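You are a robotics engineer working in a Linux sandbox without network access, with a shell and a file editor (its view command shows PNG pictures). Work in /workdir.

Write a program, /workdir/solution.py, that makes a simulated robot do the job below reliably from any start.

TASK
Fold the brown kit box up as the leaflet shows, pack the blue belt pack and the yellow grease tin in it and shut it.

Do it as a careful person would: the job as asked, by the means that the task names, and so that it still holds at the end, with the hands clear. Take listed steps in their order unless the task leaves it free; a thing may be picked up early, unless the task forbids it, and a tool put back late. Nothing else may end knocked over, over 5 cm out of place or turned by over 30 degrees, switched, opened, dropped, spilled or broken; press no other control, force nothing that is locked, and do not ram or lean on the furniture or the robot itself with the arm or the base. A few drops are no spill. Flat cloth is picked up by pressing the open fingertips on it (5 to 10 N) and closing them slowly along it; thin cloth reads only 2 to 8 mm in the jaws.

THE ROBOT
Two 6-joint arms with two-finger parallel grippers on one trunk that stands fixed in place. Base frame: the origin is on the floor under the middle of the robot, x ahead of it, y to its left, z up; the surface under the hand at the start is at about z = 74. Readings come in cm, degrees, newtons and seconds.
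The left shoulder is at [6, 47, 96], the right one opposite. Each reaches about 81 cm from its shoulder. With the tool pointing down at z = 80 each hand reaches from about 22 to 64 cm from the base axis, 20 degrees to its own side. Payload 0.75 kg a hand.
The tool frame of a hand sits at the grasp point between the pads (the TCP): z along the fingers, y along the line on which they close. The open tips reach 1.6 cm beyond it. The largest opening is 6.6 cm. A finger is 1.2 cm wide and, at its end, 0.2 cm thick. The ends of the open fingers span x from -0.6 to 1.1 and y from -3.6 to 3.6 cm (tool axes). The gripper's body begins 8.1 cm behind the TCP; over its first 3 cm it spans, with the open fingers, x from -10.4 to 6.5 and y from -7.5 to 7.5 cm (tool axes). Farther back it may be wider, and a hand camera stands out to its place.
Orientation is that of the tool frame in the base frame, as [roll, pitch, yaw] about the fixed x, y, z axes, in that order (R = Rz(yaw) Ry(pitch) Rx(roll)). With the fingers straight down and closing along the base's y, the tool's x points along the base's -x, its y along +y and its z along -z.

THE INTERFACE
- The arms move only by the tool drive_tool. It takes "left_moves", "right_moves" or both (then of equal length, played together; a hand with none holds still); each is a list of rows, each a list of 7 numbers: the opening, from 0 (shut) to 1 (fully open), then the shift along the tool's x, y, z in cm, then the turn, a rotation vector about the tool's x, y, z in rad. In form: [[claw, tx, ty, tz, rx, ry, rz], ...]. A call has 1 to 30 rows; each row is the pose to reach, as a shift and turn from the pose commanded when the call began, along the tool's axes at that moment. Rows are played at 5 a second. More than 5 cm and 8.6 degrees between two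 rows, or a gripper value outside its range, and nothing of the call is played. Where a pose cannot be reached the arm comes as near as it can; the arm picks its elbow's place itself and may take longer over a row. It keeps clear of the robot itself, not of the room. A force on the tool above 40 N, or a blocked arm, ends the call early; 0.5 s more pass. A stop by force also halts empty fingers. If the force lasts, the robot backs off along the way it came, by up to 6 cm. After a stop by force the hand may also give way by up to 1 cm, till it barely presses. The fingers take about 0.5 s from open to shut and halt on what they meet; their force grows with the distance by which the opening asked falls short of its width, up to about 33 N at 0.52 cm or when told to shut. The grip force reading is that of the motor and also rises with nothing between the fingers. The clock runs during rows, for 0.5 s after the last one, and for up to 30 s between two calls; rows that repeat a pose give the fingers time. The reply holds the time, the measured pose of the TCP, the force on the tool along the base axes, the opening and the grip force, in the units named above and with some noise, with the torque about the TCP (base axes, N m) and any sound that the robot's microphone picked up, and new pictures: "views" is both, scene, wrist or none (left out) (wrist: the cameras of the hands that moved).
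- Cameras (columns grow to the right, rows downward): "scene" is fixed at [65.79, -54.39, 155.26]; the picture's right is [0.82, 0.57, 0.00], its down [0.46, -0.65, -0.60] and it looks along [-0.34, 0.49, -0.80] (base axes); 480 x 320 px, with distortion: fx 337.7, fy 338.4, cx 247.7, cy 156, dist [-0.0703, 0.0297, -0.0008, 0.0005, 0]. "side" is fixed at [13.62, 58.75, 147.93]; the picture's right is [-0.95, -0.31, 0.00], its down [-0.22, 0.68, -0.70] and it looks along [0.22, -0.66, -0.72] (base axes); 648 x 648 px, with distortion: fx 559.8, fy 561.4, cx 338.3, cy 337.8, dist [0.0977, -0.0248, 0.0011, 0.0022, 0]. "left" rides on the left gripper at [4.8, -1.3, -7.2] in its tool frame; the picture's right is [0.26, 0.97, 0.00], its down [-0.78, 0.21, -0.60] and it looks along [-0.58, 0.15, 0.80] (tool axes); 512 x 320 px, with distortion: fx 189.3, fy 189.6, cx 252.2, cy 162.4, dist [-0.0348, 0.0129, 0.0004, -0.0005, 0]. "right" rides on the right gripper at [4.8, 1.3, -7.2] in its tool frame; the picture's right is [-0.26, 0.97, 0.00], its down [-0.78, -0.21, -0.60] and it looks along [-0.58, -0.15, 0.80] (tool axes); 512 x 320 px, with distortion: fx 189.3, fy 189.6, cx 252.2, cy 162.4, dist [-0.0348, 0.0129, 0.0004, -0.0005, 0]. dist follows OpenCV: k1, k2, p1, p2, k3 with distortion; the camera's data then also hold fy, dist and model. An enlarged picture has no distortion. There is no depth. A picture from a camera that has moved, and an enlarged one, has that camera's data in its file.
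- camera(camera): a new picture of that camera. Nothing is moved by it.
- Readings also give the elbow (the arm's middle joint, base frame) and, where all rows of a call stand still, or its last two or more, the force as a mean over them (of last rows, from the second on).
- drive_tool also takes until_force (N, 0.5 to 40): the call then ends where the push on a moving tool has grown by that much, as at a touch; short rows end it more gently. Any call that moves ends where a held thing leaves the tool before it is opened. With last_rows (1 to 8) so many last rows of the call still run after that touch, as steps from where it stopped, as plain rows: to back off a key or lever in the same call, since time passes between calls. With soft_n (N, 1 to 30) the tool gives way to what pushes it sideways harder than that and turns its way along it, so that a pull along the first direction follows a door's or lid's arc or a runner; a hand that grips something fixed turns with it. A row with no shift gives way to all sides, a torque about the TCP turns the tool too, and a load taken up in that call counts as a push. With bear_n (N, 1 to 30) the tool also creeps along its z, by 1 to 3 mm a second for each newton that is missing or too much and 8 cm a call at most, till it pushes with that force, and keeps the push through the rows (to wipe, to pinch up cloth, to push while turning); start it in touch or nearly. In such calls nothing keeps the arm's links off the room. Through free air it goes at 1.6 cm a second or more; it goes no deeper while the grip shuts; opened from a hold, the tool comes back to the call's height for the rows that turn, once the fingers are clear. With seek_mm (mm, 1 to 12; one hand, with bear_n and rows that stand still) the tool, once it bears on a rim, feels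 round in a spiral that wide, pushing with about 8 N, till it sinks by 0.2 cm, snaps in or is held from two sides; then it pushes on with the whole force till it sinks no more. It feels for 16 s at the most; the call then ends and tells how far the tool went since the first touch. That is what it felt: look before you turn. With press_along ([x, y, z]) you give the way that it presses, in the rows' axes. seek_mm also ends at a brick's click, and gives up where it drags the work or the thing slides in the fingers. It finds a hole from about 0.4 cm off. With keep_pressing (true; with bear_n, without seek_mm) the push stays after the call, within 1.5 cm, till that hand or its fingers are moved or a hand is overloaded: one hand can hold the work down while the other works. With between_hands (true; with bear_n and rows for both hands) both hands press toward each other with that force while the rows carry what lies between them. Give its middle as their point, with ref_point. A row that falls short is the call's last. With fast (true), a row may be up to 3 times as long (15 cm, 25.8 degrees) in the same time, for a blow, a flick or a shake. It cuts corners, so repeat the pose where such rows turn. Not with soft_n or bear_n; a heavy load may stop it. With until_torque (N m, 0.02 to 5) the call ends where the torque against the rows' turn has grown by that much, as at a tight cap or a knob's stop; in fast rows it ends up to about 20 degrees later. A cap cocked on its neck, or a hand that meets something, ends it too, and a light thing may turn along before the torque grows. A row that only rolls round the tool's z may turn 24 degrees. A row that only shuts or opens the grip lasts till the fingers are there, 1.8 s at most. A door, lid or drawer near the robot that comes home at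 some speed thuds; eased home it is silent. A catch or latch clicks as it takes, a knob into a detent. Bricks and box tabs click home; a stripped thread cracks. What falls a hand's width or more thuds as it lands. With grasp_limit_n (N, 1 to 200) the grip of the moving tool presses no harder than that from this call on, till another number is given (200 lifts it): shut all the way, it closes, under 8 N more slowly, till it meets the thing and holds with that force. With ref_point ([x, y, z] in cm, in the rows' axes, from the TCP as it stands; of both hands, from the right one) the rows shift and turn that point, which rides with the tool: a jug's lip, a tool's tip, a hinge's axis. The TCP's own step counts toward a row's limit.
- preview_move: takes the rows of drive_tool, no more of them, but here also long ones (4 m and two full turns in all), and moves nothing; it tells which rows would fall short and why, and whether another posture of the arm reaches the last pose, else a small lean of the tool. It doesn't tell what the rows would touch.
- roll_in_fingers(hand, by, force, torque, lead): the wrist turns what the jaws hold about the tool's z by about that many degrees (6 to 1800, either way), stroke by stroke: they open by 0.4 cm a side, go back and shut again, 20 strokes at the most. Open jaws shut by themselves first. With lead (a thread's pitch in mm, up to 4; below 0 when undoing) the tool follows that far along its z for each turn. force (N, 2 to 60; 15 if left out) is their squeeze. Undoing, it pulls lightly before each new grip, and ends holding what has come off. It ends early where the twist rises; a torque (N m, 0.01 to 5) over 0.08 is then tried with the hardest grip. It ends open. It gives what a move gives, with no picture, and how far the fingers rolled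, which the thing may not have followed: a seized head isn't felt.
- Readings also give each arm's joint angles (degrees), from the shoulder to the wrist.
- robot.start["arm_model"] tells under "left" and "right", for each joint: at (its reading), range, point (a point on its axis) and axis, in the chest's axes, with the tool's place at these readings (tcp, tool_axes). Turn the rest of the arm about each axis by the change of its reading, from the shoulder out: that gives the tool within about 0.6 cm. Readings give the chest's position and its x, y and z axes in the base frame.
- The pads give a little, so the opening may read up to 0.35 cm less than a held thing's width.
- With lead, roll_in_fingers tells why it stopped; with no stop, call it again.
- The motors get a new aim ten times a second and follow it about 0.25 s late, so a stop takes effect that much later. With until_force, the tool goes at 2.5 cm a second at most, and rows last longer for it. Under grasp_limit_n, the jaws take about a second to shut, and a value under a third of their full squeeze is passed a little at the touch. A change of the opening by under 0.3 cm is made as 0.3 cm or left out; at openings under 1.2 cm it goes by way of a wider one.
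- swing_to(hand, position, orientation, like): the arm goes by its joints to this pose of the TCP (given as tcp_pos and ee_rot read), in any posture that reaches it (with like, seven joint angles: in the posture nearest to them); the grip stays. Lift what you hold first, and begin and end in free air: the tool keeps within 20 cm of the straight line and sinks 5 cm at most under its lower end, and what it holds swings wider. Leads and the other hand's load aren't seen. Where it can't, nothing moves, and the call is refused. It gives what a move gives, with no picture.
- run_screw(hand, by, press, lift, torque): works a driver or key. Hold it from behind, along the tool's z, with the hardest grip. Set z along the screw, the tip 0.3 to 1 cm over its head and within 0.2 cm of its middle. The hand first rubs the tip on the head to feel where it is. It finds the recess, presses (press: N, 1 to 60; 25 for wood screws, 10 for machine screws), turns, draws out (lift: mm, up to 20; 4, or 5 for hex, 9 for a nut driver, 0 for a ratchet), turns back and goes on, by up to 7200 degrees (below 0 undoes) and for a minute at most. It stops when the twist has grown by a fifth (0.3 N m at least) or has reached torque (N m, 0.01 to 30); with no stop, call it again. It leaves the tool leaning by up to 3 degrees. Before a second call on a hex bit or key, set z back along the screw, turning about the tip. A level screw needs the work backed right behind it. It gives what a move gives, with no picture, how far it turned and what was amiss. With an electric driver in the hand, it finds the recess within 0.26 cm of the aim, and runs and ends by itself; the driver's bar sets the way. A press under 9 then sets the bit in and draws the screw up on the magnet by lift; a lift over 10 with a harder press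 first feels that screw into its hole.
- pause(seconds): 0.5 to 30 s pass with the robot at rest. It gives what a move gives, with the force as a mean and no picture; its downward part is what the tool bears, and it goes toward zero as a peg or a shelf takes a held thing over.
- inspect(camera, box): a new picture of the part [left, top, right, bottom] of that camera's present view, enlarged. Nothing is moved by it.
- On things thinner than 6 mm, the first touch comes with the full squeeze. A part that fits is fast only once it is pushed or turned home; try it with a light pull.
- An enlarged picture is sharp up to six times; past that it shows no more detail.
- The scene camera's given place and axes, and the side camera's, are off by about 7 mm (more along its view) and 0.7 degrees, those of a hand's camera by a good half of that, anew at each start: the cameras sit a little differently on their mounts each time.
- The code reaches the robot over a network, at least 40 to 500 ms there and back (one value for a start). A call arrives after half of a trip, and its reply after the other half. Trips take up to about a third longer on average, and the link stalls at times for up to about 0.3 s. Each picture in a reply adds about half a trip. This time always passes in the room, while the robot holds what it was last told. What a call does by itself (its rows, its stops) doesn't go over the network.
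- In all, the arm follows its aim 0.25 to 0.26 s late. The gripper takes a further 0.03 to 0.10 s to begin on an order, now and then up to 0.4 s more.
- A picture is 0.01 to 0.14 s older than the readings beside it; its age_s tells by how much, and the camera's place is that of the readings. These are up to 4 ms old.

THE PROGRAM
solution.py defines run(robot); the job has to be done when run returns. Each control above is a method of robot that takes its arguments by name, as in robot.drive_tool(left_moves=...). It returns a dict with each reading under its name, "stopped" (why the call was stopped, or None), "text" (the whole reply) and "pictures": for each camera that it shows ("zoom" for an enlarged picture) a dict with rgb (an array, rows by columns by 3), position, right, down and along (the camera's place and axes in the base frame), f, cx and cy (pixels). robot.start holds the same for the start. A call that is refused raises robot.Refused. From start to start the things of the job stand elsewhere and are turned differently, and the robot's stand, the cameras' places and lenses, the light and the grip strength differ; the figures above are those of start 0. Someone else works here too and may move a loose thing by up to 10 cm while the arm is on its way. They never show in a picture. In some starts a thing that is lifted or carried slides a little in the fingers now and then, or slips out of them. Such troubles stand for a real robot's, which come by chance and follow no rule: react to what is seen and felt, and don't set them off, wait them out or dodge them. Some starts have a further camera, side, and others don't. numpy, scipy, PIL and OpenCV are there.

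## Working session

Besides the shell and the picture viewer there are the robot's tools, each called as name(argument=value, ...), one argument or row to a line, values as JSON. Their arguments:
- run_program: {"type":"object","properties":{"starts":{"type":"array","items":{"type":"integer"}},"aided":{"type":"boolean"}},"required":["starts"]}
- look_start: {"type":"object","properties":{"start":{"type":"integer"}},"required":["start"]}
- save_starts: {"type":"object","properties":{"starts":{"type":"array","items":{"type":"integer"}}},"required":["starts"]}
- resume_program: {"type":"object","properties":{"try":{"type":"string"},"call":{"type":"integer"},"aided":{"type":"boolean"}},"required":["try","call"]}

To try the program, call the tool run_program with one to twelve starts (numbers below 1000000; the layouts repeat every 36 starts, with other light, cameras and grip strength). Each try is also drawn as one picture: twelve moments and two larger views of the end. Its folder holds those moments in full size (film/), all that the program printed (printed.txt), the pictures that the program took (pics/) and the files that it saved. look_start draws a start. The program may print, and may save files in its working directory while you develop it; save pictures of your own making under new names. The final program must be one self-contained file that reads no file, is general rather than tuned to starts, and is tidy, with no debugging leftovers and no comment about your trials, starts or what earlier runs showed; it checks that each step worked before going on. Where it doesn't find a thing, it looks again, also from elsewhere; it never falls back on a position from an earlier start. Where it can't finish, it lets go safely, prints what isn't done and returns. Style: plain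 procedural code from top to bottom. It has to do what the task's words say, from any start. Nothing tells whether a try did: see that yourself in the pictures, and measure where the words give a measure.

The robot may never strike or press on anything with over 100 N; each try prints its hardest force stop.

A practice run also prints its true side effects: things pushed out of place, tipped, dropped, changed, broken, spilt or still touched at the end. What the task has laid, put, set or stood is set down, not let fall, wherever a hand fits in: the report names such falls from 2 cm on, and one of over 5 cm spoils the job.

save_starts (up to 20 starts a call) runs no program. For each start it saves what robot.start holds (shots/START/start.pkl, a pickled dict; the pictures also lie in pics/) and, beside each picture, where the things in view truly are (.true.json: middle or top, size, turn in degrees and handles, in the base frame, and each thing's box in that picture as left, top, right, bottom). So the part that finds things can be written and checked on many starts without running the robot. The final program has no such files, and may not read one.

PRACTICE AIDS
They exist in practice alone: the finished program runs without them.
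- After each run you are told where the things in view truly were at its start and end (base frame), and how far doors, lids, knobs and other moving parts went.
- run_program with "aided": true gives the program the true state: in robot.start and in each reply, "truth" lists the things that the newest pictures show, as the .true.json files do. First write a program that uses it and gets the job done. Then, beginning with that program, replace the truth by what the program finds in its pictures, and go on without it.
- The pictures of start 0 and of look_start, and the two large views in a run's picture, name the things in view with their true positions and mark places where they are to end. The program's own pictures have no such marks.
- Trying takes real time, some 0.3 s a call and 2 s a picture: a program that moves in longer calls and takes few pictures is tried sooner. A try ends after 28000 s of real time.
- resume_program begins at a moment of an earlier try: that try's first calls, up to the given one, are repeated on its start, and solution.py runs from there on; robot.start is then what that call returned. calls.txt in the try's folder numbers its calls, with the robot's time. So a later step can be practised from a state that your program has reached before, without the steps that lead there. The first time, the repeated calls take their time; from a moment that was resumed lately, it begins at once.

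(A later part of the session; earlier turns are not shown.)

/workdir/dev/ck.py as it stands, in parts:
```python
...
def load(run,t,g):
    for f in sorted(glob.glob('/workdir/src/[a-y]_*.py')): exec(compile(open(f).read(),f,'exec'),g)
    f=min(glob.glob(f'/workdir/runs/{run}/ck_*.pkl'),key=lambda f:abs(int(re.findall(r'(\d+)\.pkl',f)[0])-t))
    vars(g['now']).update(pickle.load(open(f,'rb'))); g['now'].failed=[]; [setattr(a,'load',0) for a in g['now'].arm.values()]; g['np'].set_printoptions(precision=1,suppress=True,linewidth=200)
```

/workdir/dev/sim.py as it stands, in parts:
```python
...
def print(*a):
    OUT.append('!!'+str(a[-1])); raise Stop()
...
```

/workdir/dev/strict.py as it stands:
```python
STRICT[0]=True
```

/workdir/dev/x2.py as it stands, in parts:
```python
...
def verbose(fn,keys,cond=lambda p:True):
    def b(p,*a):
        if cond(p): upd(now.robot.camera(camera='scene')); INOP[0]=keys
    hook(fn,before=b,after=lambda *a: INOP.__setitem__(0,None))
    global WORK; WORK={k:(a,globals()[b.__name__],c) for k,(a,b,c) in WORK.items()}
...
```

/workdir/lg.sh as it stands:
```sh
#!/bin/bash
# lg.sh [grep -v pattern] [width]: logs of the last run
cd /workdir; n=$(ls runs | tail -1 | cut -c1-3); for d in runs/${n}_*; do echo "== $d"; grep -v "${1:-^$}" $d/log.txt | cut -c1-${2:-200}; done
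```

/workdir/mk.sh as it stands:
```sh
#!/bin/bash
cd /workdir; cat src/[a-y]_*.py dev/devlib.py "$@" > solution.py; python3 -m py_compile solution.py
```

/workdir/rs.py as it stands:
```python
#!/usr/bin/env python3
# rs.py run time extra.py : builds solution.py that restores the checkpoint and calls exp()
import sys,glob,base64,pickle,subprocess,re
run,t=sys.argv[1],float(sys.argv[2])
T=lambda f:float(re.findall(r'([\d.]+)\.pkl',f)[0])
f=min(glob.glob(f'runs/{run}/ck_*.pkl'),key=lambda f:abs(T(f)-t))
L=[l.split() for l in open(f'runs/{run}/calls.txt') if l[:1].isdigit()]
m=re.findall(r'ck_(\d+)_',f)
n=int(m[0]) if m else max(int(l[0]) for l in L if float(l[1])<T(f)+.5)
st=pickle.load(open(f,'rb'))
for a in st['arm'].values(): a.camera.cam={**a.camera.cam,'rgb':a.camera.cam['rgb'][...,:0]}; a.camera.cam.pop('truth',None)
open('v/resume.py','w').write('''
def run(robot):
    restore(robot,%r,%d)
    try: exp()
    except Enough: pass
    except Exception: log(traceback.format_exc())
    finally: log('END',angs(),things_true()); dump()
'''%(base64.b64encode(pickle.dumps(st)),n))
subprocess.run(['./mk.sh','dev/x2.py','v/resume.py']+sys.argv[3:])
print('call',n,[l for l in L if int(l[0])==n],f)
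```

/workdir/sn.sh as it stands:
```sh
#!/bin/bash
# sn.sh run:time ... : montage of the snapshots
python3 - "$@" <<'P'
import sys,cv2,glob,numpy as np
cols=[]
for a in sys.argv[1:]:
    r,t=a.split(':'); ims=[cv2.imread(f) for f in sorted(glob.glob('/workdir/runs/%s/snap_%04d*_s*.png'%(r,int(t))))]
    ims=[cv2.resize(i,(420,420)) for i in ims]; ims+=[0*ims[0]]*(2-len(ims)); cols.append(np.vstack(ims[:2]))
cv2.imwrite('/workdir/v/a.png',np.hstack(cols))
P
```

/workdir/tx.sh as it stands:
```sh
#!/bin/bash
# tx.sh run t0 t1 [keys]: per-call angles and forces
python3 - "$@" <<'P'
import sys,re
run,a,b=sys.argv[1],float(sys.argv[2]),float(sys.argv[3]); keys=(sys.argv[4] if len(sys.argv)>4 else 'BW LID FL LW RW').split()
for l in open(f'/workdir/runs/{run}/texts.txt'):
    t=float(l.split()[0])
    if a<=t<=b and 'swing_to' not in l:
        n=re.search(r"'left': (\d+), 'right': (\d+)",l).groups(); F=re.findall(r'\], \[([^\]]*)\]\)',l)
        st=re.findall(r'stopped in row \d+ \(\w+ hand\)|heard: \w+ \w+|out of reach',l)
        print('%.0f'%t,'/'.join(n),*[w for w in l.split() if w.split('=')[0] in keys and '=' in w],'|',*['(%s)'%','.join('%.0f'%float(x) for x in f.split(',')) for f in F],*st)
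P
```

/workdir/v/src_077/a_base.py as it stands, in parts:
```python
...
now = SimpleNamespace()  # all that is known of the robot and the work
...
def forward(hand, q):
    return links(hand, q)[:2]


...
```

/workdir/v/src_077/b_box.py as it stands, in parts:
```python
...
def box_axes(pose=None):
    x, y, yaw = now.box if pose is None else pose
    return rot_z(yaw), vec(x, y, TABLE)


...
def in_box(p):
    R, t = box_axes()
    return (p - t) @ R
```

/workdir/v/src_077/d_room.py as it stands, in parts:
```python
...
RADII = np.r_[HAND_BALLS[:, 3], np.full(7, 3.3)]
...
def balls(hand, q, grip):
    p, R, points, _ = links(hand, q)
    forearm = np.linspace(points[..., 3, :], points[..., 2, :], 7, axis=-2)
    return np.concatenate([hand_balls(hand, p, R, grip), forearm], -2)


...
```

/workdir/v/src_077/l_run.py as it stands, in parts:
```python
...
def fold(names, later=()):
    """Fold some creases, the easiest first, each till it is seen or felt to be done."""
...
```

View /workdir/v/a.png

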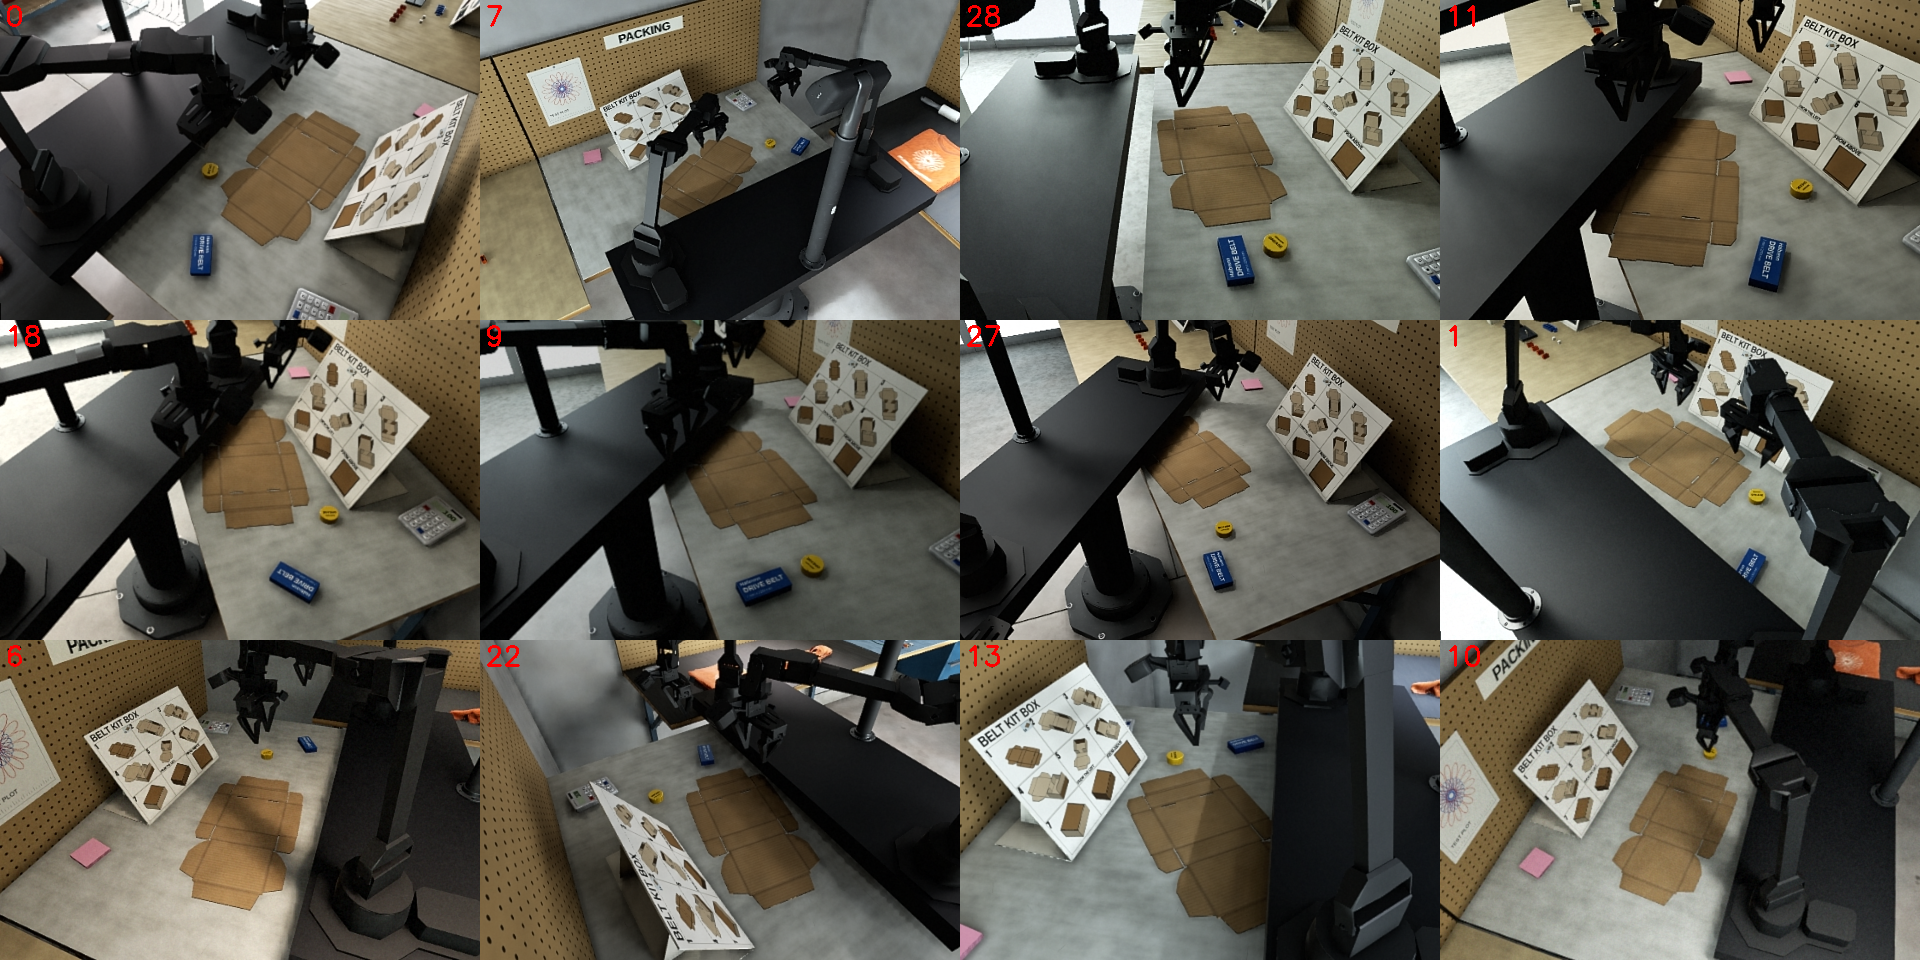

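```bash
cd /workdir; cut -c1-170 runs/078_start39/log.txt | grep -v "prise [5-9]"; ./tx.sh 078_start39 135 166 "LS RS"; echo; ./tx.sh 078_start36 262 286 "LS RS"; ls runs/078_start3[69]/snap*
```

```text
  118 leaflet [63.39  8.64 74.  ] edge [1. 0. 0.] 13.9 [array([ 40.31, -28.11, 119.44]), array([ 59.37, -22.76,   9.11])]
  118 PLAN s- r 1.7 (-15.3,0) (0.1,0.2) 1 hold (6,2) (-0.4,-0.6)
  162 PRINT Trying again, since a hand was stopped in row 30 (left hand): the force on the tool passed its limit at 40 N (the readings are from after the stop); the comma
  166   read_box failed 23 right s- share 0.84 100 [4.  0.  0.  0.1]
  169 SLIDE to (39,4,24)
  226   drag (39,4,25) e(-0.1,0.2,0.3)
  226 PLAN s+ l 1.9 (15.3,0) (-0.1,-0.4) -1 hold (-6,-2) (0,0.5)
  277 DONE s+ LS=81/81 RS=91/92 LF=-11/-11 RF=-38/-40 LB=-10/-10 RB=-38/-39 (39,5,28) e(-0.1,0.3,0.0)
  277 SLIDE to (39,4,24)
  298 PLAN s- r 3.3 (-15.3,0) (0.1,0.4) -1 hold (3,5.5) (-0.4,-0.3)
  337 DONE s- LS=93/93 LF=-41/-40 LB=-41/-41 (39,4,28) e(-0.2,0.2,-0.0)
  337 PLAN e-- r 0.3 (-11.5,-10.9) (-0,-0) 0 hold (3,5.5) (-0.4,-0.3)
  374 DONE e-- LS=84/84 LF=93/90 (39,5,29) e(-0.3,0.1,-0.3)
  374 PLAN e++ l 1.0 (11.5,10.9) (-0,-0) 0 hold (-3,-2) (0.5,-0.1)
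  430 DONE e++ RS=82/93 RB=91/90 (40,5,29) e(-0.0,0.4,-0.1)
  430 PLAN e-+ l 2.5 (-11.7,10.8) (-0,-0) 0 hold (3,-5.5) (0.3,0.4)
  484 DONE e-+ RS=82/83 LB=91/90 (40,5,29) e(-0.1,0.3,-0.1)
  484 SLIDE to (30,0,-12)
  522   drag (33,-0,-1) e(-0.0,0.3,-0.0)
  548   drag (31,-1,-9) e(0.0,0.3,0.5)
  548 PLAN e+- r 0.9 (11.4,-11) (-0,-0) 0 hold (0,5.5) (-0.1,-0.7)
  599 DONE e+- RF=91/90 (32,-1,-9) e(0.1,-0.1,0.1)
  599 PLAN top r -0.2 (0,-19.7) (-0.2,0.1) -1 hold (0,5.5) (-0.1,-0.7)
  635 DONE top RS=85/88 FW=40/39 WT=11/20 IW=30/23 (31,-1,-9) e(-0.1,-0.1,0.2)
  635 SLIDE to (39,0,-12)
  671   drag (39,0,-13) e(0.0,0.3,0.5)
  671 PLAN front r 1.9 (0,-14.6) (-0.2,0.5) 1 hold (0,5.5) (0.1,-0.7)
  732   read_box failed 42 left front share 0.61 114 [78.   55.   55.   33.95]
  740 FAILED front LS=89/84 RS=89/75 LF=90/92 FW=90/84 WT=23/10 IW=132/10 (39,-1,-12) e(0.0,0.2,-0.1)
  740 PLAN front r 2.4 (0,-9.4) (-0.2,0.5) 1 hold (0,5.5) (0.1,-0.7)
  756 HOLD FAILED
  756 PLAN front r 1.8 (0,-1.1) (-0.4,0.5) 1 hold (0,5.5) (0.1,-0.7)
  776 PRINT Trying again, since a hand was stopped in row 15 (right hand): the force on the tool passed its limit at 41 N (the readings are from after the stop); the comm
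  780 PLAN front r 2.5 (0,-4.2) (-0.4,0.5) 1 hold (0,5.5) (0.1,-0.7)
  802 FAILED front RS=90/94 LF=93/92 FW=52/48 WT=14/45 IW=79/49 (38,-2,-13) e(-0.0,0.3,0.4)
  802 PLAN front r 2.5 (0,-10.4) (-0.2,0.5) 1 hold (0,5.5) (0.1,-0.7)
  896 FAILED front LF=90/92 FW=88/66 WT=50/55 IW=105/55 (40,-2,-15) e(0.7,2.2,-0.0)
  896 END LS=91 RS=90 LF=90 RF=90 LB=90 RB=90 FW=88 WT=50 IW=105 BW=1 LID=2 LW=1 FL=1 [([39.9, -28.1, 75.0], -62.0, 0), ([59.2, -22.9, 75.0], 170.0, 0)]
135 5/0 | (-6,5,20) (3,3,1)
140 0/19 | (-5,4,21) (-4,-6,-1)
142 0/7 | (-5,4,20) (1,1,2)
144 0/4 | (-5,4,19) (2,1,9)
145 3/3 | (3,3,19) (-8,-10,4)
147 5/5 LS=9 | (8,5,19) (-12,-6,-6)
148 3/3 LS=19 | (6,5,20) (-11,-8,-7)
149 3/3 LS=29 | (6,5,19) (-12,-7,-3)
150 3/3 LS=43 | (3,6,19) (-11,-8,1)
152 3/3 LS=60 | (3,5,19) (-11,-11,8)
154 6/6 LS=27 | (-6,5,20) (4,7,-2)
160 0/30 LS=147 | (1,-1,1) (0,3,3) stopped in row 30 (left hand)
166 0/10 LS=82 | (-2,1,-1) (-1,-1,-4)

262 0/4 LS=94 | (-1,2,17) (-1,-6,12)
264 3/3 LS=94 | (0,1,18) (-9,-10,7)
266 5/5 LS=94 RS=8 | (5,2,17) (-11,-4,-6)
268 3/3 LS=94 RS=18 | (5,2,16) (-12,-5,-6)
269 3/3 LS=94 RS=28 | (3,4,16) (-10,-4,-4)
271 3/3 LS=94 RS=42 | (8,0,17) (-10,-3,-0)
272 3/3 LS=94 RS=63 | (2,1,17) (-9,-8,5)
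275 6/6 LS=94 RS=30 | (-2,1,16) (4,6,-3)
281 0/30 LS=94 RS=142 | (-1,1,0) (3,3,3) stopped in row 30 (left hand)
runs/078_start36/snap_0284_scene.png
runs/078_start36/snap_0284_side.png
runs/078_start39/snap_0162_scene.png
runs/078_start39/snap_0162_side.png
runs/078_start39/snap_0740_scene.png
runs/078_start39/snap_0740_side.png
runs/078_start39/snap_0776_scene.png
runs/078_start39/snap_0776_side.png
runs/078_start39/snap_0802_scene.png
runs/078_start39/snap_0802_side.png
runs/078_start39/snap_0896_scene.png
runs/078_start39/snap_0896_side.png
```

```bash
cd /workdir; ./sn.sh 078_start39:162 078_start36:284 078_start39:740 078_start39:896; grep -a "^160\|^281" runs/078_start39/texts.txt runs/078_start36/texts.txt | cut -c1-700
```

```text
runs/078_start39/texts.txt:160.4 drive_tool {'left': 0, 'right': 30} stops so far: 1, the hardest at 40 N | stopped in row 30 (left hand): the force on the tool passed its limit at 40 N (the readings are from after the stop); the commanded pose is now the measured one LS=147 LF=-28 LB=-28 ([31.2, 50.5, 0.0, 81.2, 63.2, 48.7, 14.0], [0.6, -0.6, 0.7]) ([53.2, 45.8, 0.0, 72.6, 12.3, 48.2, -67.1], [0.2, 3.1, 2.7])
runs/078_start36/texts.txt:281.4 drive_tool {'left': 0, 'right': 30} stops so far: 1, the hardest at 40 N | stopped in row 30 (left hand): the force on the tool passed its limit at 40 N (the readings are from after the stop); the commanded pose is now the measured one LS=94 RS=142 LF=-42 RF=-17 LB=-42 RB=-17 ([33.1, 44.4, 0.0, 86.9, 44.3, 46.8, 16.6], [-1.4, 0.6, 0.5]) ([55.4, 48.2, 0.0, 70.8, 14.0, 41.3, -60.3], [3.4, 3.1, 2.9])
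```

View /workdir/v/a.png

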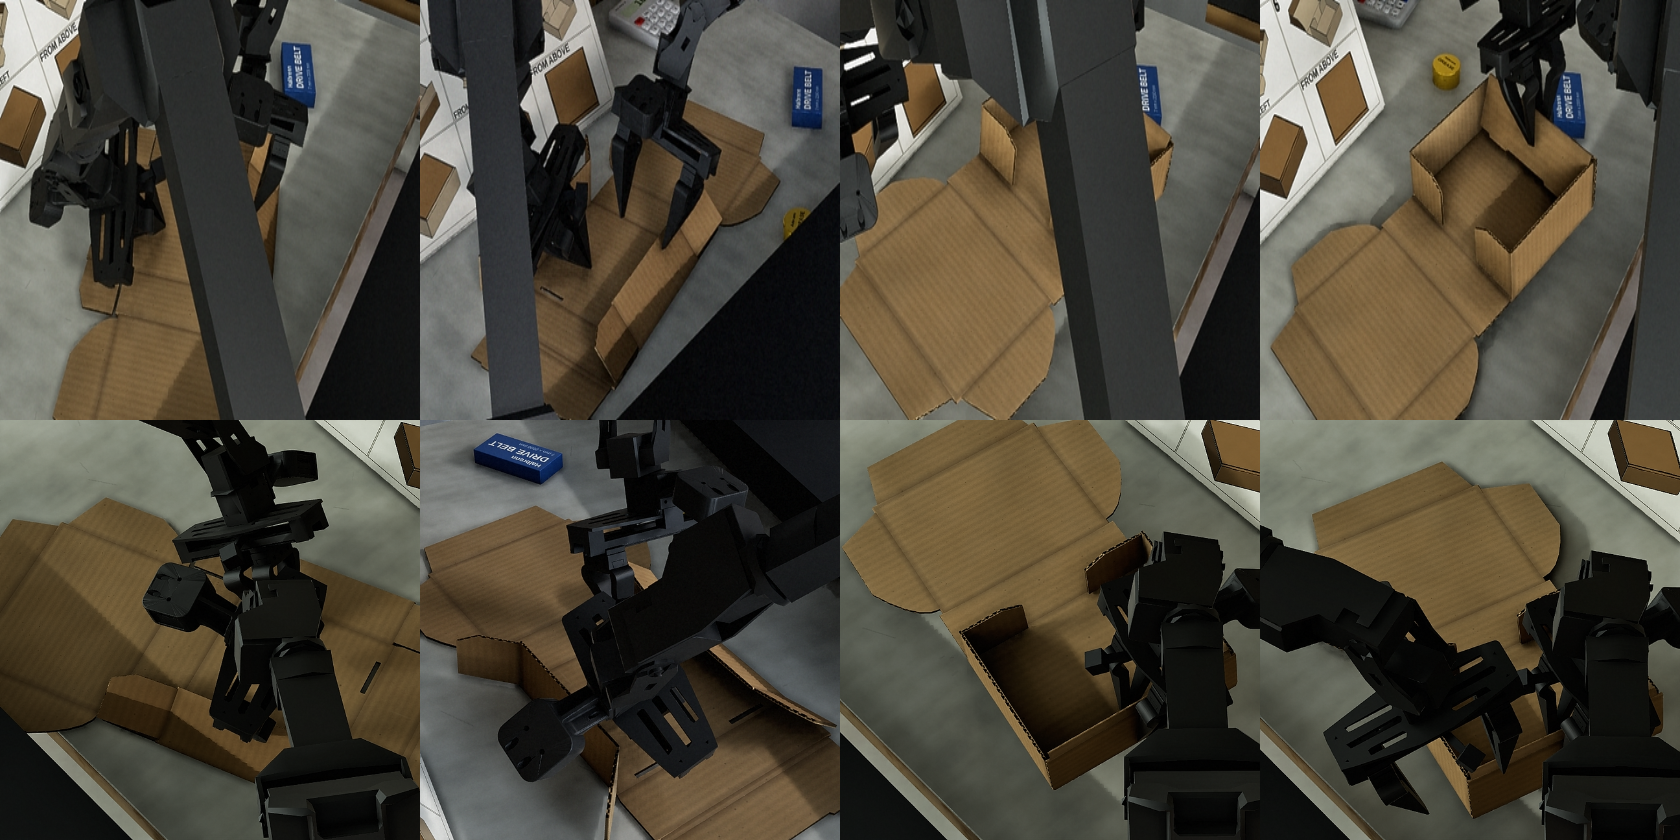

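```bash
cd /workdir; cat > dev/t26.py <<'P'
import sys; sys.path.insert(0,'dev'); import ck
for run,t,ql,qr in (('078_start39',135,[31.2,50.5,81.2,63.2,48.7,14.0],[53.2,45.8,72.6,12.3,48.2,-67.1]),('078_start36',255,[33.1,44.4,86.9,44.3,46.8,16.6],[55.4,48.2,70.8,14.0,41.3,-60.3])):
    ck.load(run,t,globals())
    L=balls('left',np.radians(ql)+now.arm['left'].offset,0); Rr=balls('right',np.radians(qr)+now.arm['right'].offset,1)
    G=cdist(L,Rr)-RADII-RADII[:,None]
    for k in np.argsort(G.ravel())[:4]:
        i,j=np.unravel_index(k,G.shape); print(run,i,j,'%.1f'%G[i,j],in_box(L[i]),in_box(Rr[j]))
    for h,q in (('left',ql),('right',qr)):
        p,R=forward(h,np.radians(q)+now.arm[h].offset); print(h,in_box(p),(box_axes()[0].T@R).T.round(2).tolist(),np.degrees(now.arm[h].offset))
P
python3 dev/t26.py; python3 - <<'P'
import cv2,numpy as np
a=[cv2.resize(cv2.imread(f'/workdir/runs/078_start{s}.png'),(800,800)) for s in ('39/snap_0162_side','36/snap_0284_scene')]
cv2.imwrite('/workdir/v/a.png',np.clip((np.hstack(a)/255.)**.5*255,0,255).astype(np.uint8))
P
```

```text
<function run at 0x7f724bcf7f60> 3 3 5.0 [6.5 2.6 2. ] [1.2 0.2 4.9]
<function run at 0x7f724bcf7f60> 4 3 5.1 [7.5 3.5 3.8] [1.2 0.2 4.9]
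<function run at 0x7f724bcf7f60> 4 4 5.2 [7.5 3.5 3.8] [ 1.2 -0.3  7.1]
<function run at 0x7f724bcf7f60> 0 3 5.3 [6.4 3.1 1.7] [1.2 0.2 4.9]
left [6.9 3.1 2.1] [[-0.91, 0.13, 0.4], [-0.13, 0.82, -0.56], [-0.4, -0.56, -0.72]] [ 1.3  0.2 -0.4 -4.4  0.9  0.1]
right [-2.4  0.3  4.8] [[0.04, -0.98, -0.2], [-0.99, -0.01, -0.16], [0.16, 0.21, -0.97]] [ 2.2  0.5 -0.3 -5.3 -0.8  4.8]
<function run at 0x7f724bcf7ec0> 4 3 4.7 [-4.2 -2.8  3.9] [-1.   3.1  5.2]
<function run at 0x7f724bcf7ec0> 7 5 4.9 [-6.8 -1.8 12.6] [-1.1  5.2 10.2]
<function run at 0x7f724bcf7ec0> 5 4 5.0 [-5.1 -3.7  6.8] [-1.1  3.9  7.2]
<function run at 0x7f724bcf7ec0> 5 3 5.2 [-5.1 -3.7  6.8] [-1.   3.1  5.2]
left [-3.9 -2.7  1.9] [[0.96, -0.06, 0.27], [0.06, -0.9, -0.43], [0.27, 0.43, -0.86]] [-0.2  0.4 -0.2 -3.6  2.4  1. ]
right [2.6 3.  5. ] [[-0.07, 0.91, -0.4], [0.99, 0.01, -0.16], [-0.14, -0.41, -0.9]] [-0.7  0.2 -0.4  4.6 -1.6 -1.8]
```

View /workdir/v/a.png

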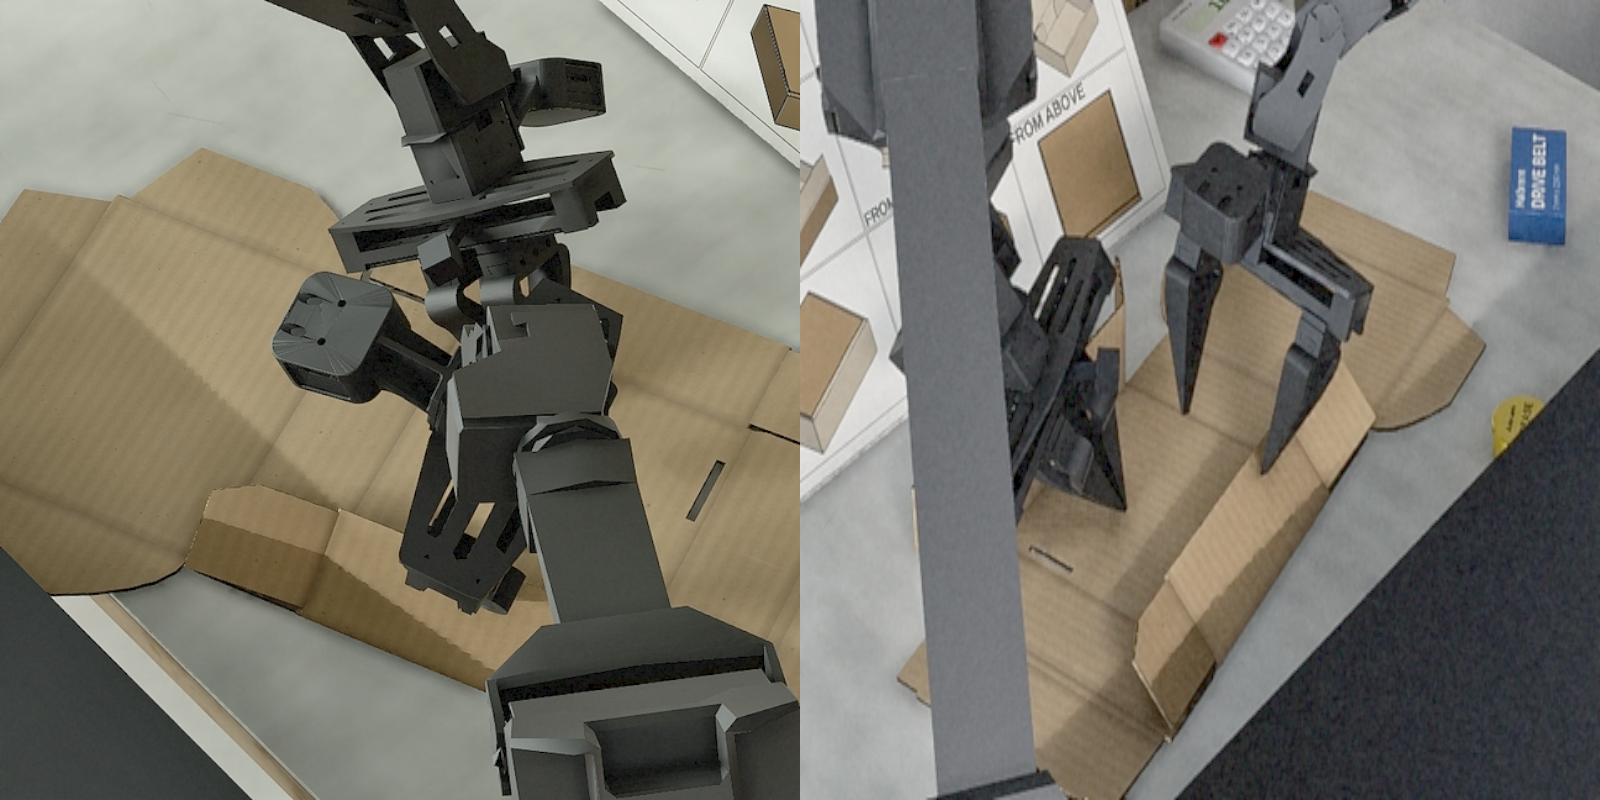

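```bash
cd /workdir; ls runs/078_start39/ck_* | sort -t_ -k3 -n | head -5; grep -a "^15[24]\|^135" runs/078_start39/texts.txt | cut -c1-250; cat > dev/y8.py <<'P'
def exp():
    verbose('raise_panel','LS RS')
    fold([('side',-1)])
P
./rs.py 078_start39 118 dev/y8.py dev/strict.py
```

```text
runs/078_start39/ck_55_118.pkl
runs/078_start39/ck_60_140.pkl
runs/078_start39/ck_78_169.pkl
runs/078_start39/ck_90_226.pkl
runs/078_start39/ck_96_239.pkl
135.0 drive_tool {'left': 5, 'right': 0}   ([31.3, 50.6, 0.0, 81.8, 63.5, 48.4, 13.3], [-5.7, 4.9, 19.5]) ([22.8, -18.3, 0.0, 120.1, 5.5, 78.6, 20.2], [2.7, 2.7, 0.6])
call 55 [['55', '118.1', 's', 'drive_tool']] runs/078_start39/ck_55_118.pkl
```

resume_program(
  try="078_start39",
  call=55,
  aided=true,
)

```text
start 39: the program ran to its end; ended at 168 s after 40 calls; force stops 1, the hardest at 40 N; side effects: kit box left side is still touched; picture: runs/079_start39/film.png
truly, at the start (base frame, cm): brown kit box middle [39.1, 1.7, 74.1], turned 22.0 degrees; blue belt pack middle [39.9, -28.1, 75.0], turned -62.0 degrees; brown kit box inside top [39.0, 1.9, 74.3], turned 22.0 degrees; yellow grease tin middle [59.2, -22.9, 75.0], turned 170.0 degrees; brown kit box inner wall middle [45.2, -13.3, 74.1], turned to -0.0 degrees (shut 90.0, open 0.0); brown kit box left front ear middle [32.0, -12.2, 74.1], turned to -0.0 degrees (shut 90.0, open 0.0); brown kit box wall top middle [44.1, -10.6, 74.1], turned to -0.0 degrees (shut 90.0, open 0.0); brown kit box front wall middle [43.0, -7.8, 74.1], turned to -0.0 degrees (shut 90.0, open 0.0); brown kit box left back ear middle [24.3, 6.8, 74.1], turned to 0.0 degrees (shut 90.0, open 0.0); brown kit box back wall middle [35.2, 11.3, 74.1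], turned to -0.0 degrees (shut 90.0, open 0.0); brown kit box left side middle [28.1, -2.7, 74.1], turned to 0.0 degrees (shut 90.0, open 0.0); brown kit box left lid wing middle [21.4, 16.6, 74.1], turned to 0.0 degrees (shut 90.0, open 0.0); brown kit box lid middle [31.5, 20.4, 74.1], turned to -0.0 degrees (shut 90.0, open 0.0); brown kit box right front ear middle [53.9, -3.3, 74.1], turned to -0.0 degrees (shut 90.0, open 0.0); brown kit box right back ear middle [46.1, 15.7, 74.1], turned to 0.0 degrees (shut 90.0, open 0.0); brown kit box right side middle [50.0, 6.2, 74.1], turned to -0.0 degrees (shut 90.0, open 0.0)
truly, at the end (base frame, cm): brown kit box middle [40.1, 1.9, 74.1], turned 23.0 degrees; blue belt pack middle [39.9, -28.1, 75.0], turned -62.0 degrees; brown kit box inside top [40.0, 2.0, 74.3], turned 23.0 degrees; yellow grease tin middle [59.2, -22.9, 75.0], turned 170.0 degrees; brown kit box left side middle [34.0, -0.8, 75.2], turned to 157.8 degrees (shut 90.0, open 0.0); brown kit box right side middle [51.0, 6.5, 74.2], turned to 0.4 degrees (shut 90.0, open 0.0); brown kit box right back ear middle [47.0, 15.9, 74.2], turned to 0.7 degrees (shut 90.0, open 0.0); brown kit box left front ear middle [36.2, -8.8, 77.7], turned to -71.0 degrees (shut 90.0, open 0.0); brown kit box left back ear middle [29.7, 6.4, 77.7], turned to -71.0 degrees (shut 90.0, open 0.0); brown kit box back wall middle [36.1, 11.4, 74.2], turned to 0.1 degrees (shut 90.0, open 0.0); brown kit box front wall middle [44.2, -7.7, 74.2], turned to 1.0 degrees (shut 90.0, open 0.0); brown kit box wall top middle [45.3, -10.4, 74.2], turned to -0.2 degrees (shut 90.0, open 0.0); brown kit box right front ear middle [55.0, -3.0, 74.2], turned to 0.6 degrees (shut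 90.0, open 0.0); brown kit box inner wall middle [46.5, -13.1, 74.3], turned to -0.2 degrees (shut 90.0, open 0.0); brown kit box right lid wing middle [42.0, 24.9, 74.2], turned to 0.0 degrees (shut 90.0, open 0.0); brown kit box lid middle [32.2, 20.4, 74.2], turned to -0.1 degrees (shut 90.0, open 0.0)
truly, parts that move: brown kit box inner wall turns from 90 (shut) to 0 (open) degrees: -0 at the start, -0.2 to -0 on the way, -0.2 at the end; brown kit box left front ear turns from 90 (shut) to 0 (open) degrees: -0 at the start, -78.7 to -0 on the way, -71 at the end; brown kit box wall top turns from 90 (shut) to 0 (open) degrees: -0 at the start, -0.2 to -0 on the way, -0.2 at the end; brown kit box front wall turns from 90 (shut) to 0 (open) degrees: -0 at the start, -0 to 1 on the way, 1 at the end; brown kit box left back ear turns from 90 (shut) to 0 (open) degrees: 0 at the start, -78.6 to 0.2 on the way, -71 at the end; brown kit box back wall turns from 90 (shut) to 0 (open) degrees: -0 at the start, -0 to 0.1 on the way, 0.1 at the end; brown kit box left side turns from 90 (shut) to 0 (open) degrees: 0 at the start, 0 to 161.1 on the way, 157.8 at the end; brown kit box left lid wing turns from 90 (shut) to 0 (open) degrees: 0 at the start, 0 to 0 on the way, 0 at the end
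Trying again, since a hand was stopped in row 2 (left hand): the force on the tool passed its limit at 40 N (the readings are from after the stop); the commanded pose is now the measured one
```

```bash
cd /workdir; ./lg.sh '^$' 150 | tail -18; ./tx.sh 079_start39 150 200 "LS"
```

```text
== runs/079_start39
  118 PLAN s- r 1.7 (-15.3,0) (0.1,0.2) 1 hold (6,2) (-0.4,-0.6)
  145   prise 59
  147      r [-15.4    0.     0.53] off [ 0.15 -0.04 -0.01] w 6.6 LS=27
  148      r [-14.18   0.     0.61] off [ 0.51 -0.19  0.11] w 6.6 LS=27
  149      r [-13.59   0.     1.78] off [ 0.24 -0.15 -0.12] w 6.6 LS=35
  150      r [-12.73   0.     2.76] off [ 0.05 -0.14 -0.23] w 6.6 LS=46
  151      r [-11.66   0.     3.51] off [-0.16 -0.14 -0.25] w 6.6 LS=58
  152      r [-10.44   0.     3.98] off [ 0.02 -0.05 -0.18] w 6.6 LS=76
  153      r [-9.15  0.    4.13] off [-0.15 -0.06 -0.16] w 6.6 LS=92
  154      r [-8.11  0.    3.98] off [-0.18 -0.04 -0.13] w 6.6 LS=107
  155      r [-6.92  0.    4.07] off [-0.28  0.09 -0.21] w 6.6 LS=122
  156      r [-5.77  0.    3.67] off [-0.58  0.1  -0.37] w 6.6 LS=135
  157      r [-5.06  0.    2.72] off [-0.82  0.12  0.12] w 6.6 LS=143
  158      r [-4.67  0.    1.57] off [-0.78  0.17  0.61] w 6.6 LS=154
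  168 PRINT Trying again, since a hand was stopped in row 2 (left hand): the force on the tool passed its limit at 40 N (the readings are from after t
  168 END LS=158 LF=-72 LB=-72 FW=1 [([39.9, -28.1, 75.0], -62.0, 0), ([59.2, -22.9, 75.0], 170.0, 0)]
151 0/2 LS=58 | (-4,6,20) (-7,-9,2)
152 0/2 LS=76 | (-6,5,21) (-8,-10,1)
153 0/2 LS=92 | (-4,5,20) (-9,-10,2)
154 0/2 LS=107 | (-6,5,21) (-8,-10,2)
155 0/2 LS=122 | (-5,5,21) (-9,-9,3)
156 0/2 LS=135 | (-4,5,20) (-10,-10,3)
157 0/2 LS=143 | (-4,4,20) (-12,-14,12)
158 0/3 LS=154 | (-4,5,20) (-11,-15,19)
160 0/2 LS=160 | (-3,5,20) (-11,-12,14)
161 0/2 LS=161 | (-2,5,20) (-14,-13,16)
162 0/2 LS=161 | (-4,5,20) (-15,-11,15)
163 0/2 LS=161 | (-2,4,19) (-15,-10,17)
164 0/2 LS=161 | (-3,4,19) (-17,-12,15)
165 0/2 LS=161 | (-3,5,19) (-20,-12,15)
166 0/2 LS=159 | (4,-2,0) (2,-0,5) stopped in row 2 (left hand)
```

```bash
cd /workdir; ./tx.sh 078_start39 684 742 "FW WT IW LF RF"; echo; ./tx.sh 078_start39 815 897 "FW WT IW"
```

```text
684 5/0 LF=92 RF=90 FW=36 WT=11 IW=30 | (-2,3,21) (4,1,1)
688 0/12 LF=92 RF=90 FW=36 WT=11 IW=30 | (-3,2,21) (-3,-5,0)
690 0/6 LF=92 RF=90 FW=36 WT=11 IW=30 | (-3,3,21) (1,0,3)
695 0/22 LF=93 RF=92 FW=91 WT=20 IW=57 | (-2,2,20) (-6,-7,4)
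697 0/5 LF=93 RF=91 FW=89 WT=23 IW=76 | (-3,1,21) (-6,-4,3)
698 0/4 LF=93 RF=91 FW=90 WT=26 IW=91 | (-3,2,19) (-6,-5,5)
699 0/3 LF=90 RF=89 FW=89 WT=27 IW=111 | (-3,2,20) (-5,-6,4)
701 0/3 LF=90 RF=90 FW=90 WT=28 IW=116 | (-3,2,20) (-5,-4,8)
702 0/4 LF=90 RF=90 FW=90 WT=31 IW=118 | (-2,2,20) (-2,-5,9)
704 0/2 LF=90 RF=90 FW=90 WT=29 IW=122 | (-1,0,3) (1,2,0) stopped in row 2 (right hand)
706 0/1 LF=90 RF=90 FW=90 WT=26 IW=124 | (0,0,0) (6,8,-0)
708 0/5 LF=90 RF=90 FW=90 WT=28 IW=127 | (-1,-0,1) (8,9,-4)
709 3/0 LF=90 RF=90 FW=90 WT=28 IW=127 | (4,-2,-5) (6,6,-1)
714 18/0 LF=90 RF=90 FW=90 WT=28 IW=127 | (0,0,2) (5,6,-1)
716 6/0 LF=90 RF=90 FW=90 WT=28 IW=128 | (-1,0,2) (4,6,-1)
717 4/0 LF=90 RF=90 FW=90 WT=27 IW=128 | (1,-4,-4) (4,6,-2)
719 6/0 LF=90 RF=90 FW=90 WT=27 IW=128 | (0,-1,2) (4,4,-1)
720 4/0 LF=90 RF=90 FW=90 WT=27 IW=129 | (-0,0,-4) (4,5,-2)
722 7/0 LF=90 RF=90 FW=90 WT=26 IW=129 | (1,0,3) (4,4,-1)
724 4/0 LF=90 RF=90 FW=90 WT=26 IW=130 | (-1,-0,-4) (4,4,-1)
726 0/9 LF=90 RF=90 FW=90 WT=26 IW=130 | (-0,4,4) (-0,-2,-12)
728 4/0 LF=90 RF=90 FW=90 WT=25 IW=130 | (3,-4,-1) (-2,-4,-7)
732 14/0 LF=90 RF=90 FW=90 WT=24 IW=131 | (-2,9,-1) (1,1,-3)
740 22/0 LF=90 RF=90 FW=90 WT=23 IW=132 | (-4,2,1) (2,1,-3)

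817 0/15 FW=51 WT=14 IW=79 | (-4,4,21) (-4,-9,-2)
821 0/15 FW=51 WT=14 IW=79 | (-3,4,21) (5,3,-2)
825 0/16 FW=88 WT=14 IW=80 | (-4,4,20) (-6,-6,3)
827 0/5 FW=81 WT=16 IW=97 | (-3,6,22) (-4,-4,3)
828 0/4 FW=81 WT=18 IW=109 | (-3,3,21) (-6,-5,3)
830 0/3 FW=86 WT=19 IW=119 | (-3,4,21) (-5,-4,4)
831 0/3 FW=90 WT=22 IW=131 | (-4,3,20) (-5,-4,4)
832 0/4 FW=90 WT=22 IW=133 | (-3,4,20) (-4,-4,4)
834 0/5 FW=91 WT=57 IW=122 | (-4,3,20) (7,8,-4)
836 7/0 FW=90 WT=59 IW=121 | (4,-4,-4) (6,5,-4)
840 17/0 FW=90 WT=59 IW=120 | (-2,8,2) (5,5,-3)
842 5/0 FW=90 WT=59 IW=120 | (-1,1,8) (5,6,-4)
845 9/0 FW=90 WT=60 IW=119 | (-1,-0,30) (4,4,-6)
846 0/4 FW=90 WT=68 IW=111 | (-2,0,29) (4,3,-4)
848 0/4 FW=90 WT=69 IW=111 | (-1,0,30) (6,6,-1)
849 0/4 FW=90 WT=69 IW=109 | (-1,-0,30) (3,4,-4)
851 0/4 FW=90 WT=69 IW=111 | (-1,0,31) (3,3,-0)
852 0/4 FW=90 WT=69 IW=110 | (-0,-2,30) (3,4,-3)
854 0/4 FW=90 WT=69 IW=111 | (-1,-0,31) (4,3,-1)
855 0/4 FW=90 WT=69 IW=110 | (0,-1,29) (2,3,-2)
857 0/4 FW=90 WT=69 IW=111 | (-1,-0,31) (2,3,-1)
858 0/4 FW=90 WT=69 IW=108 | (-1,-0,31) (3,4,-3)
860 0/4 FW=90 WT=70 IW=110 | (-0,-0,30) (2,2,-0)
862 10/0 FW=90 WT=69 IW=111 | (1,-1,-4) (2,2,0)
864 6/0 FW=90 WT=69 IW=111 | (-0,-1,2) (2,2,-0)
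866 4/0 FW=90 WT=69 IW=111 | (-2,-1,-4) (2,2,-0)
868 7/0 FW=90 WT=69 IW=111 | (0,-1,7) (2,2,-0)
870 9/0 FW=90 WT=69 IW=111 | (1,1,28) (2,3,-0)
872 0/4 FW=90 WT=68 IW=109 | (2,-1,27) (4,5,-3)
873 0/4 FW=90 WT=69 IW=111 | (-0,-0,29) (2,3,1)
875 0/4 FW=90 WT=69 IW=110 | (1,0,29) (1,3,-2)
876 0/4 FW=90 WT=69 IW=111 | (0,-0,28) (2,2,0)
878 0/4 FW=90 WT=69 IW=110 | (1,-0,28) (3,3,-2)
879 0/4 FW=90 WT=69 IW=111 | (1,0,28) (1,1,0)
881 0/4 FW=90 WT=69 IW=110 | (1,0,29) (2,2,-2)
882 0/4 FW=90 WT=69 IW=111 | (-0,-1,28) (1,2,0)
884 0/4 FW=90 WT=69 IW=110 | (1,-1,29) (-1,-0,-2)
886 0/4 FW=90 WT=69 IW=111 | (0,-0,29) (1,1,0)
888 10/0 FW=90 WT=69 IW=111 | (0,1,-4) (1,2,-1)
891 0/9 FW=89 WT=51 IW=110 | (-1,-0,-3) (-1,0,-4)
892 4/0 FW=88 WT=50 IW=107 | (0,-1,-3) (-0,1,-5)
896 13/0 FW=88 WT=50 IW=105 | (-2,5,-1) (0,2,-3)
```

```bash
cd /workdir; sed -i "s/heard: \\\\w+ \\\\w+/heard: [a-z, ]+/" tx.sh; grep -a "heard\|stopped in" runs/078_start39/texts.txt | cut -c1-330; grep -a "^70[246]\|^834\|^84[58]\|^85[12]" runs/078_start39/texts.txt | cut -c1-420; ls runs/078_start39/ck_* | sort -t_ -k4 -n | tail -12; cat runs/078_start39/calls.txt | sed -n '1,3p;268,276p' | cut -c1-250
```

```text
160.4 drive_tool {'left': 0, 'right': 30} stops so far: 1, the hardest at 40 N | stopped in row 30 (left hand): the force on the tool passed its limit at 40 N (the readings are from after the stop); the commanded pose is now the measured one LS=147 LF=-28 LB=-28 ([31.2, 50.5, 0.0, 81.2, 63.2, 48.7, 14.0], [0.6, -0.6, 0.7]) ([53.
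703.7 drive_tool {'left': 0, 'right': 2} stops so far: 1, the hardest at 40 N | stopped in row 2 (right hand): the held thing left the tool; the commanded pose is now the measured one LS=86 RS=86 LF=90 RF=90 LB=90 RB=90 FW=90 WT=29 IW=122 ([36.6, 42.8, 0.0, 99.5, 82.6, 33.0, 3.4], [-0.9, 0.5, 3.0]) ([45.7, 49.8, 0.0, 69.2, 16.9,
745.0 drive_tool {'left': 0, 'right': 14} heard: thud | stops so far: 1, the hardest at 40 N LS=89 RS=89 LF=90 RF=90 LB=90 RB=90 FW=50 WT=13 IW=79 FL=1 ([19.5, 25.0, 0.0, 89.6, 26.5, 42.6, 151.4], [-3.1, 2.3, 0.6]) ([22.5, -17.3, 0.0, 119.2, 5.5, 78.2, 19.8], [4.3, 2.3, 1.0])
774.4 drive_tool {'left': 0, 'right': 15} stops so far: 2, the hardest at 41 N | stopped in row 15 (right hand): the force on the tool passed its limit at 41 N (the readings are from after the stop); the commanded pose is now the measured one LS=90 RS=90 LF=96 RF=96 LB=90 RB=90 FW=48 WT=19 IW=103 FL=1 ([43.3, 47.1, 0.0, 89.5, 76
702.1 drive_tool {'left': 0, 'right': 4} stops so far: 1, the hardest at 40 N LS=86 RS=86 LF=90 RF=90 LB=90 RB=90 FW=90 WT=31 IW=118 ([36.6, 42.8, 0.0, 99.5, 82.3, 32.9, 3.6], [-2.0, 2.0, 20.3]) ([45.7, 48.7, 0.0, 69.2, 16.9, 68.2, 50.4], [-2.3, -4.7, 9.1])
704.5 swing_to {'left': 0, 'right': 0} stops so far: 1, the hardest at 40 N LS=86 RS=86 LF=90 RF=90 LB=90 RB=90 FW=90 WT=29 IW=122 ([36.6, 42.8, 0.0, 99.5, 82.6, 32.9, 3.4], [0.1, 1.1, 1.0]) ([45.7, 49.8, 0.0, 69.2, 16.9, 67.6, 50.3], [1.2, 0.9, -0.3])
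706.4 drive_tool {'left': 0, 'right': 1} stops so far: 1, the hardest at 40 N LS=87 RS=87 LF=90 RF=90 LB=90 RB=90 FW=90 WT=26 IW=124 ([36.8, 42.8, 0.0, 99.5, 82.7, 32.9, 3.4], [0.2, 0.3, 0.2]) ([45.7, 49.7, 0.0, 70.3, 16.5, 67.5, 50.4], [5.6, 8.0, -0.3])
834.3 drive_tool {'left': 0, 'right': 5} stops so far: 2, the hardest at 41 N LS=91 RS=91 LF=90 RF=90 LB=90 RB=90 FW=91 WT=57 IW=122 FL=1 ([39.0, 44.6, 0.0, 95.6, 80.4, 32.1, 8.3], [-3.6, 2.7, 20.3]) ([43.4, 45.7, 0.0, 78.0, 16.9, 63.9, 47.3], [6.8, 8.2, -4.0])
852.3 drive_tool {'left': 0, 'right': 4} stops so far: 2, the hardest at 41 N LS=91 RS=91 LF=90 RF=90 LB=90 RB=90 FW=90 WT=69 IW=110 FL=1 ([73.1, 46.8, 0.0, 70.3, -28.2, 48.1, 124.9], [-0.5, -1.5, 30.0]) ([43.1, 45.2, 0.0, 78.4, 17.0, 63.8, 47.1], [3.1, 3.7, -2.7])
runs/078_start39/ck_204_567.pkl
runs/078_start39/ck_213_599.pkl
runs/078_start39/ck_229_635.pkl
runs/078_start39/ck_241_671.pkl
runs/078_start39/ck_247_688.pkl
runs/078_start39/ck_273_740.pkl
runs/078_start39/ck_281_756.pkl
runs/078_start39/ck_288_770.pkl
runs/078_start39/ck_295_780.pkl
runs/078_start39/ck_306_802.pkl
runs/078_start39/ck_315_817.pkl
runs/078_start39/ck_357_896.pkl
1 0.8 s swing_to
2 1.7 s swing_to
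3 4.4 s drive_tool
268 726.4 s drive_tool
269 727.8 s drive_tool
270 732.4 s drive_tool
271 732.5 s camera
272 739.6 s drive_tool
273 739.7 s camera
274 740.7 s inspect
275 740.9 s inspect
276 745.0 s drive_tool
```

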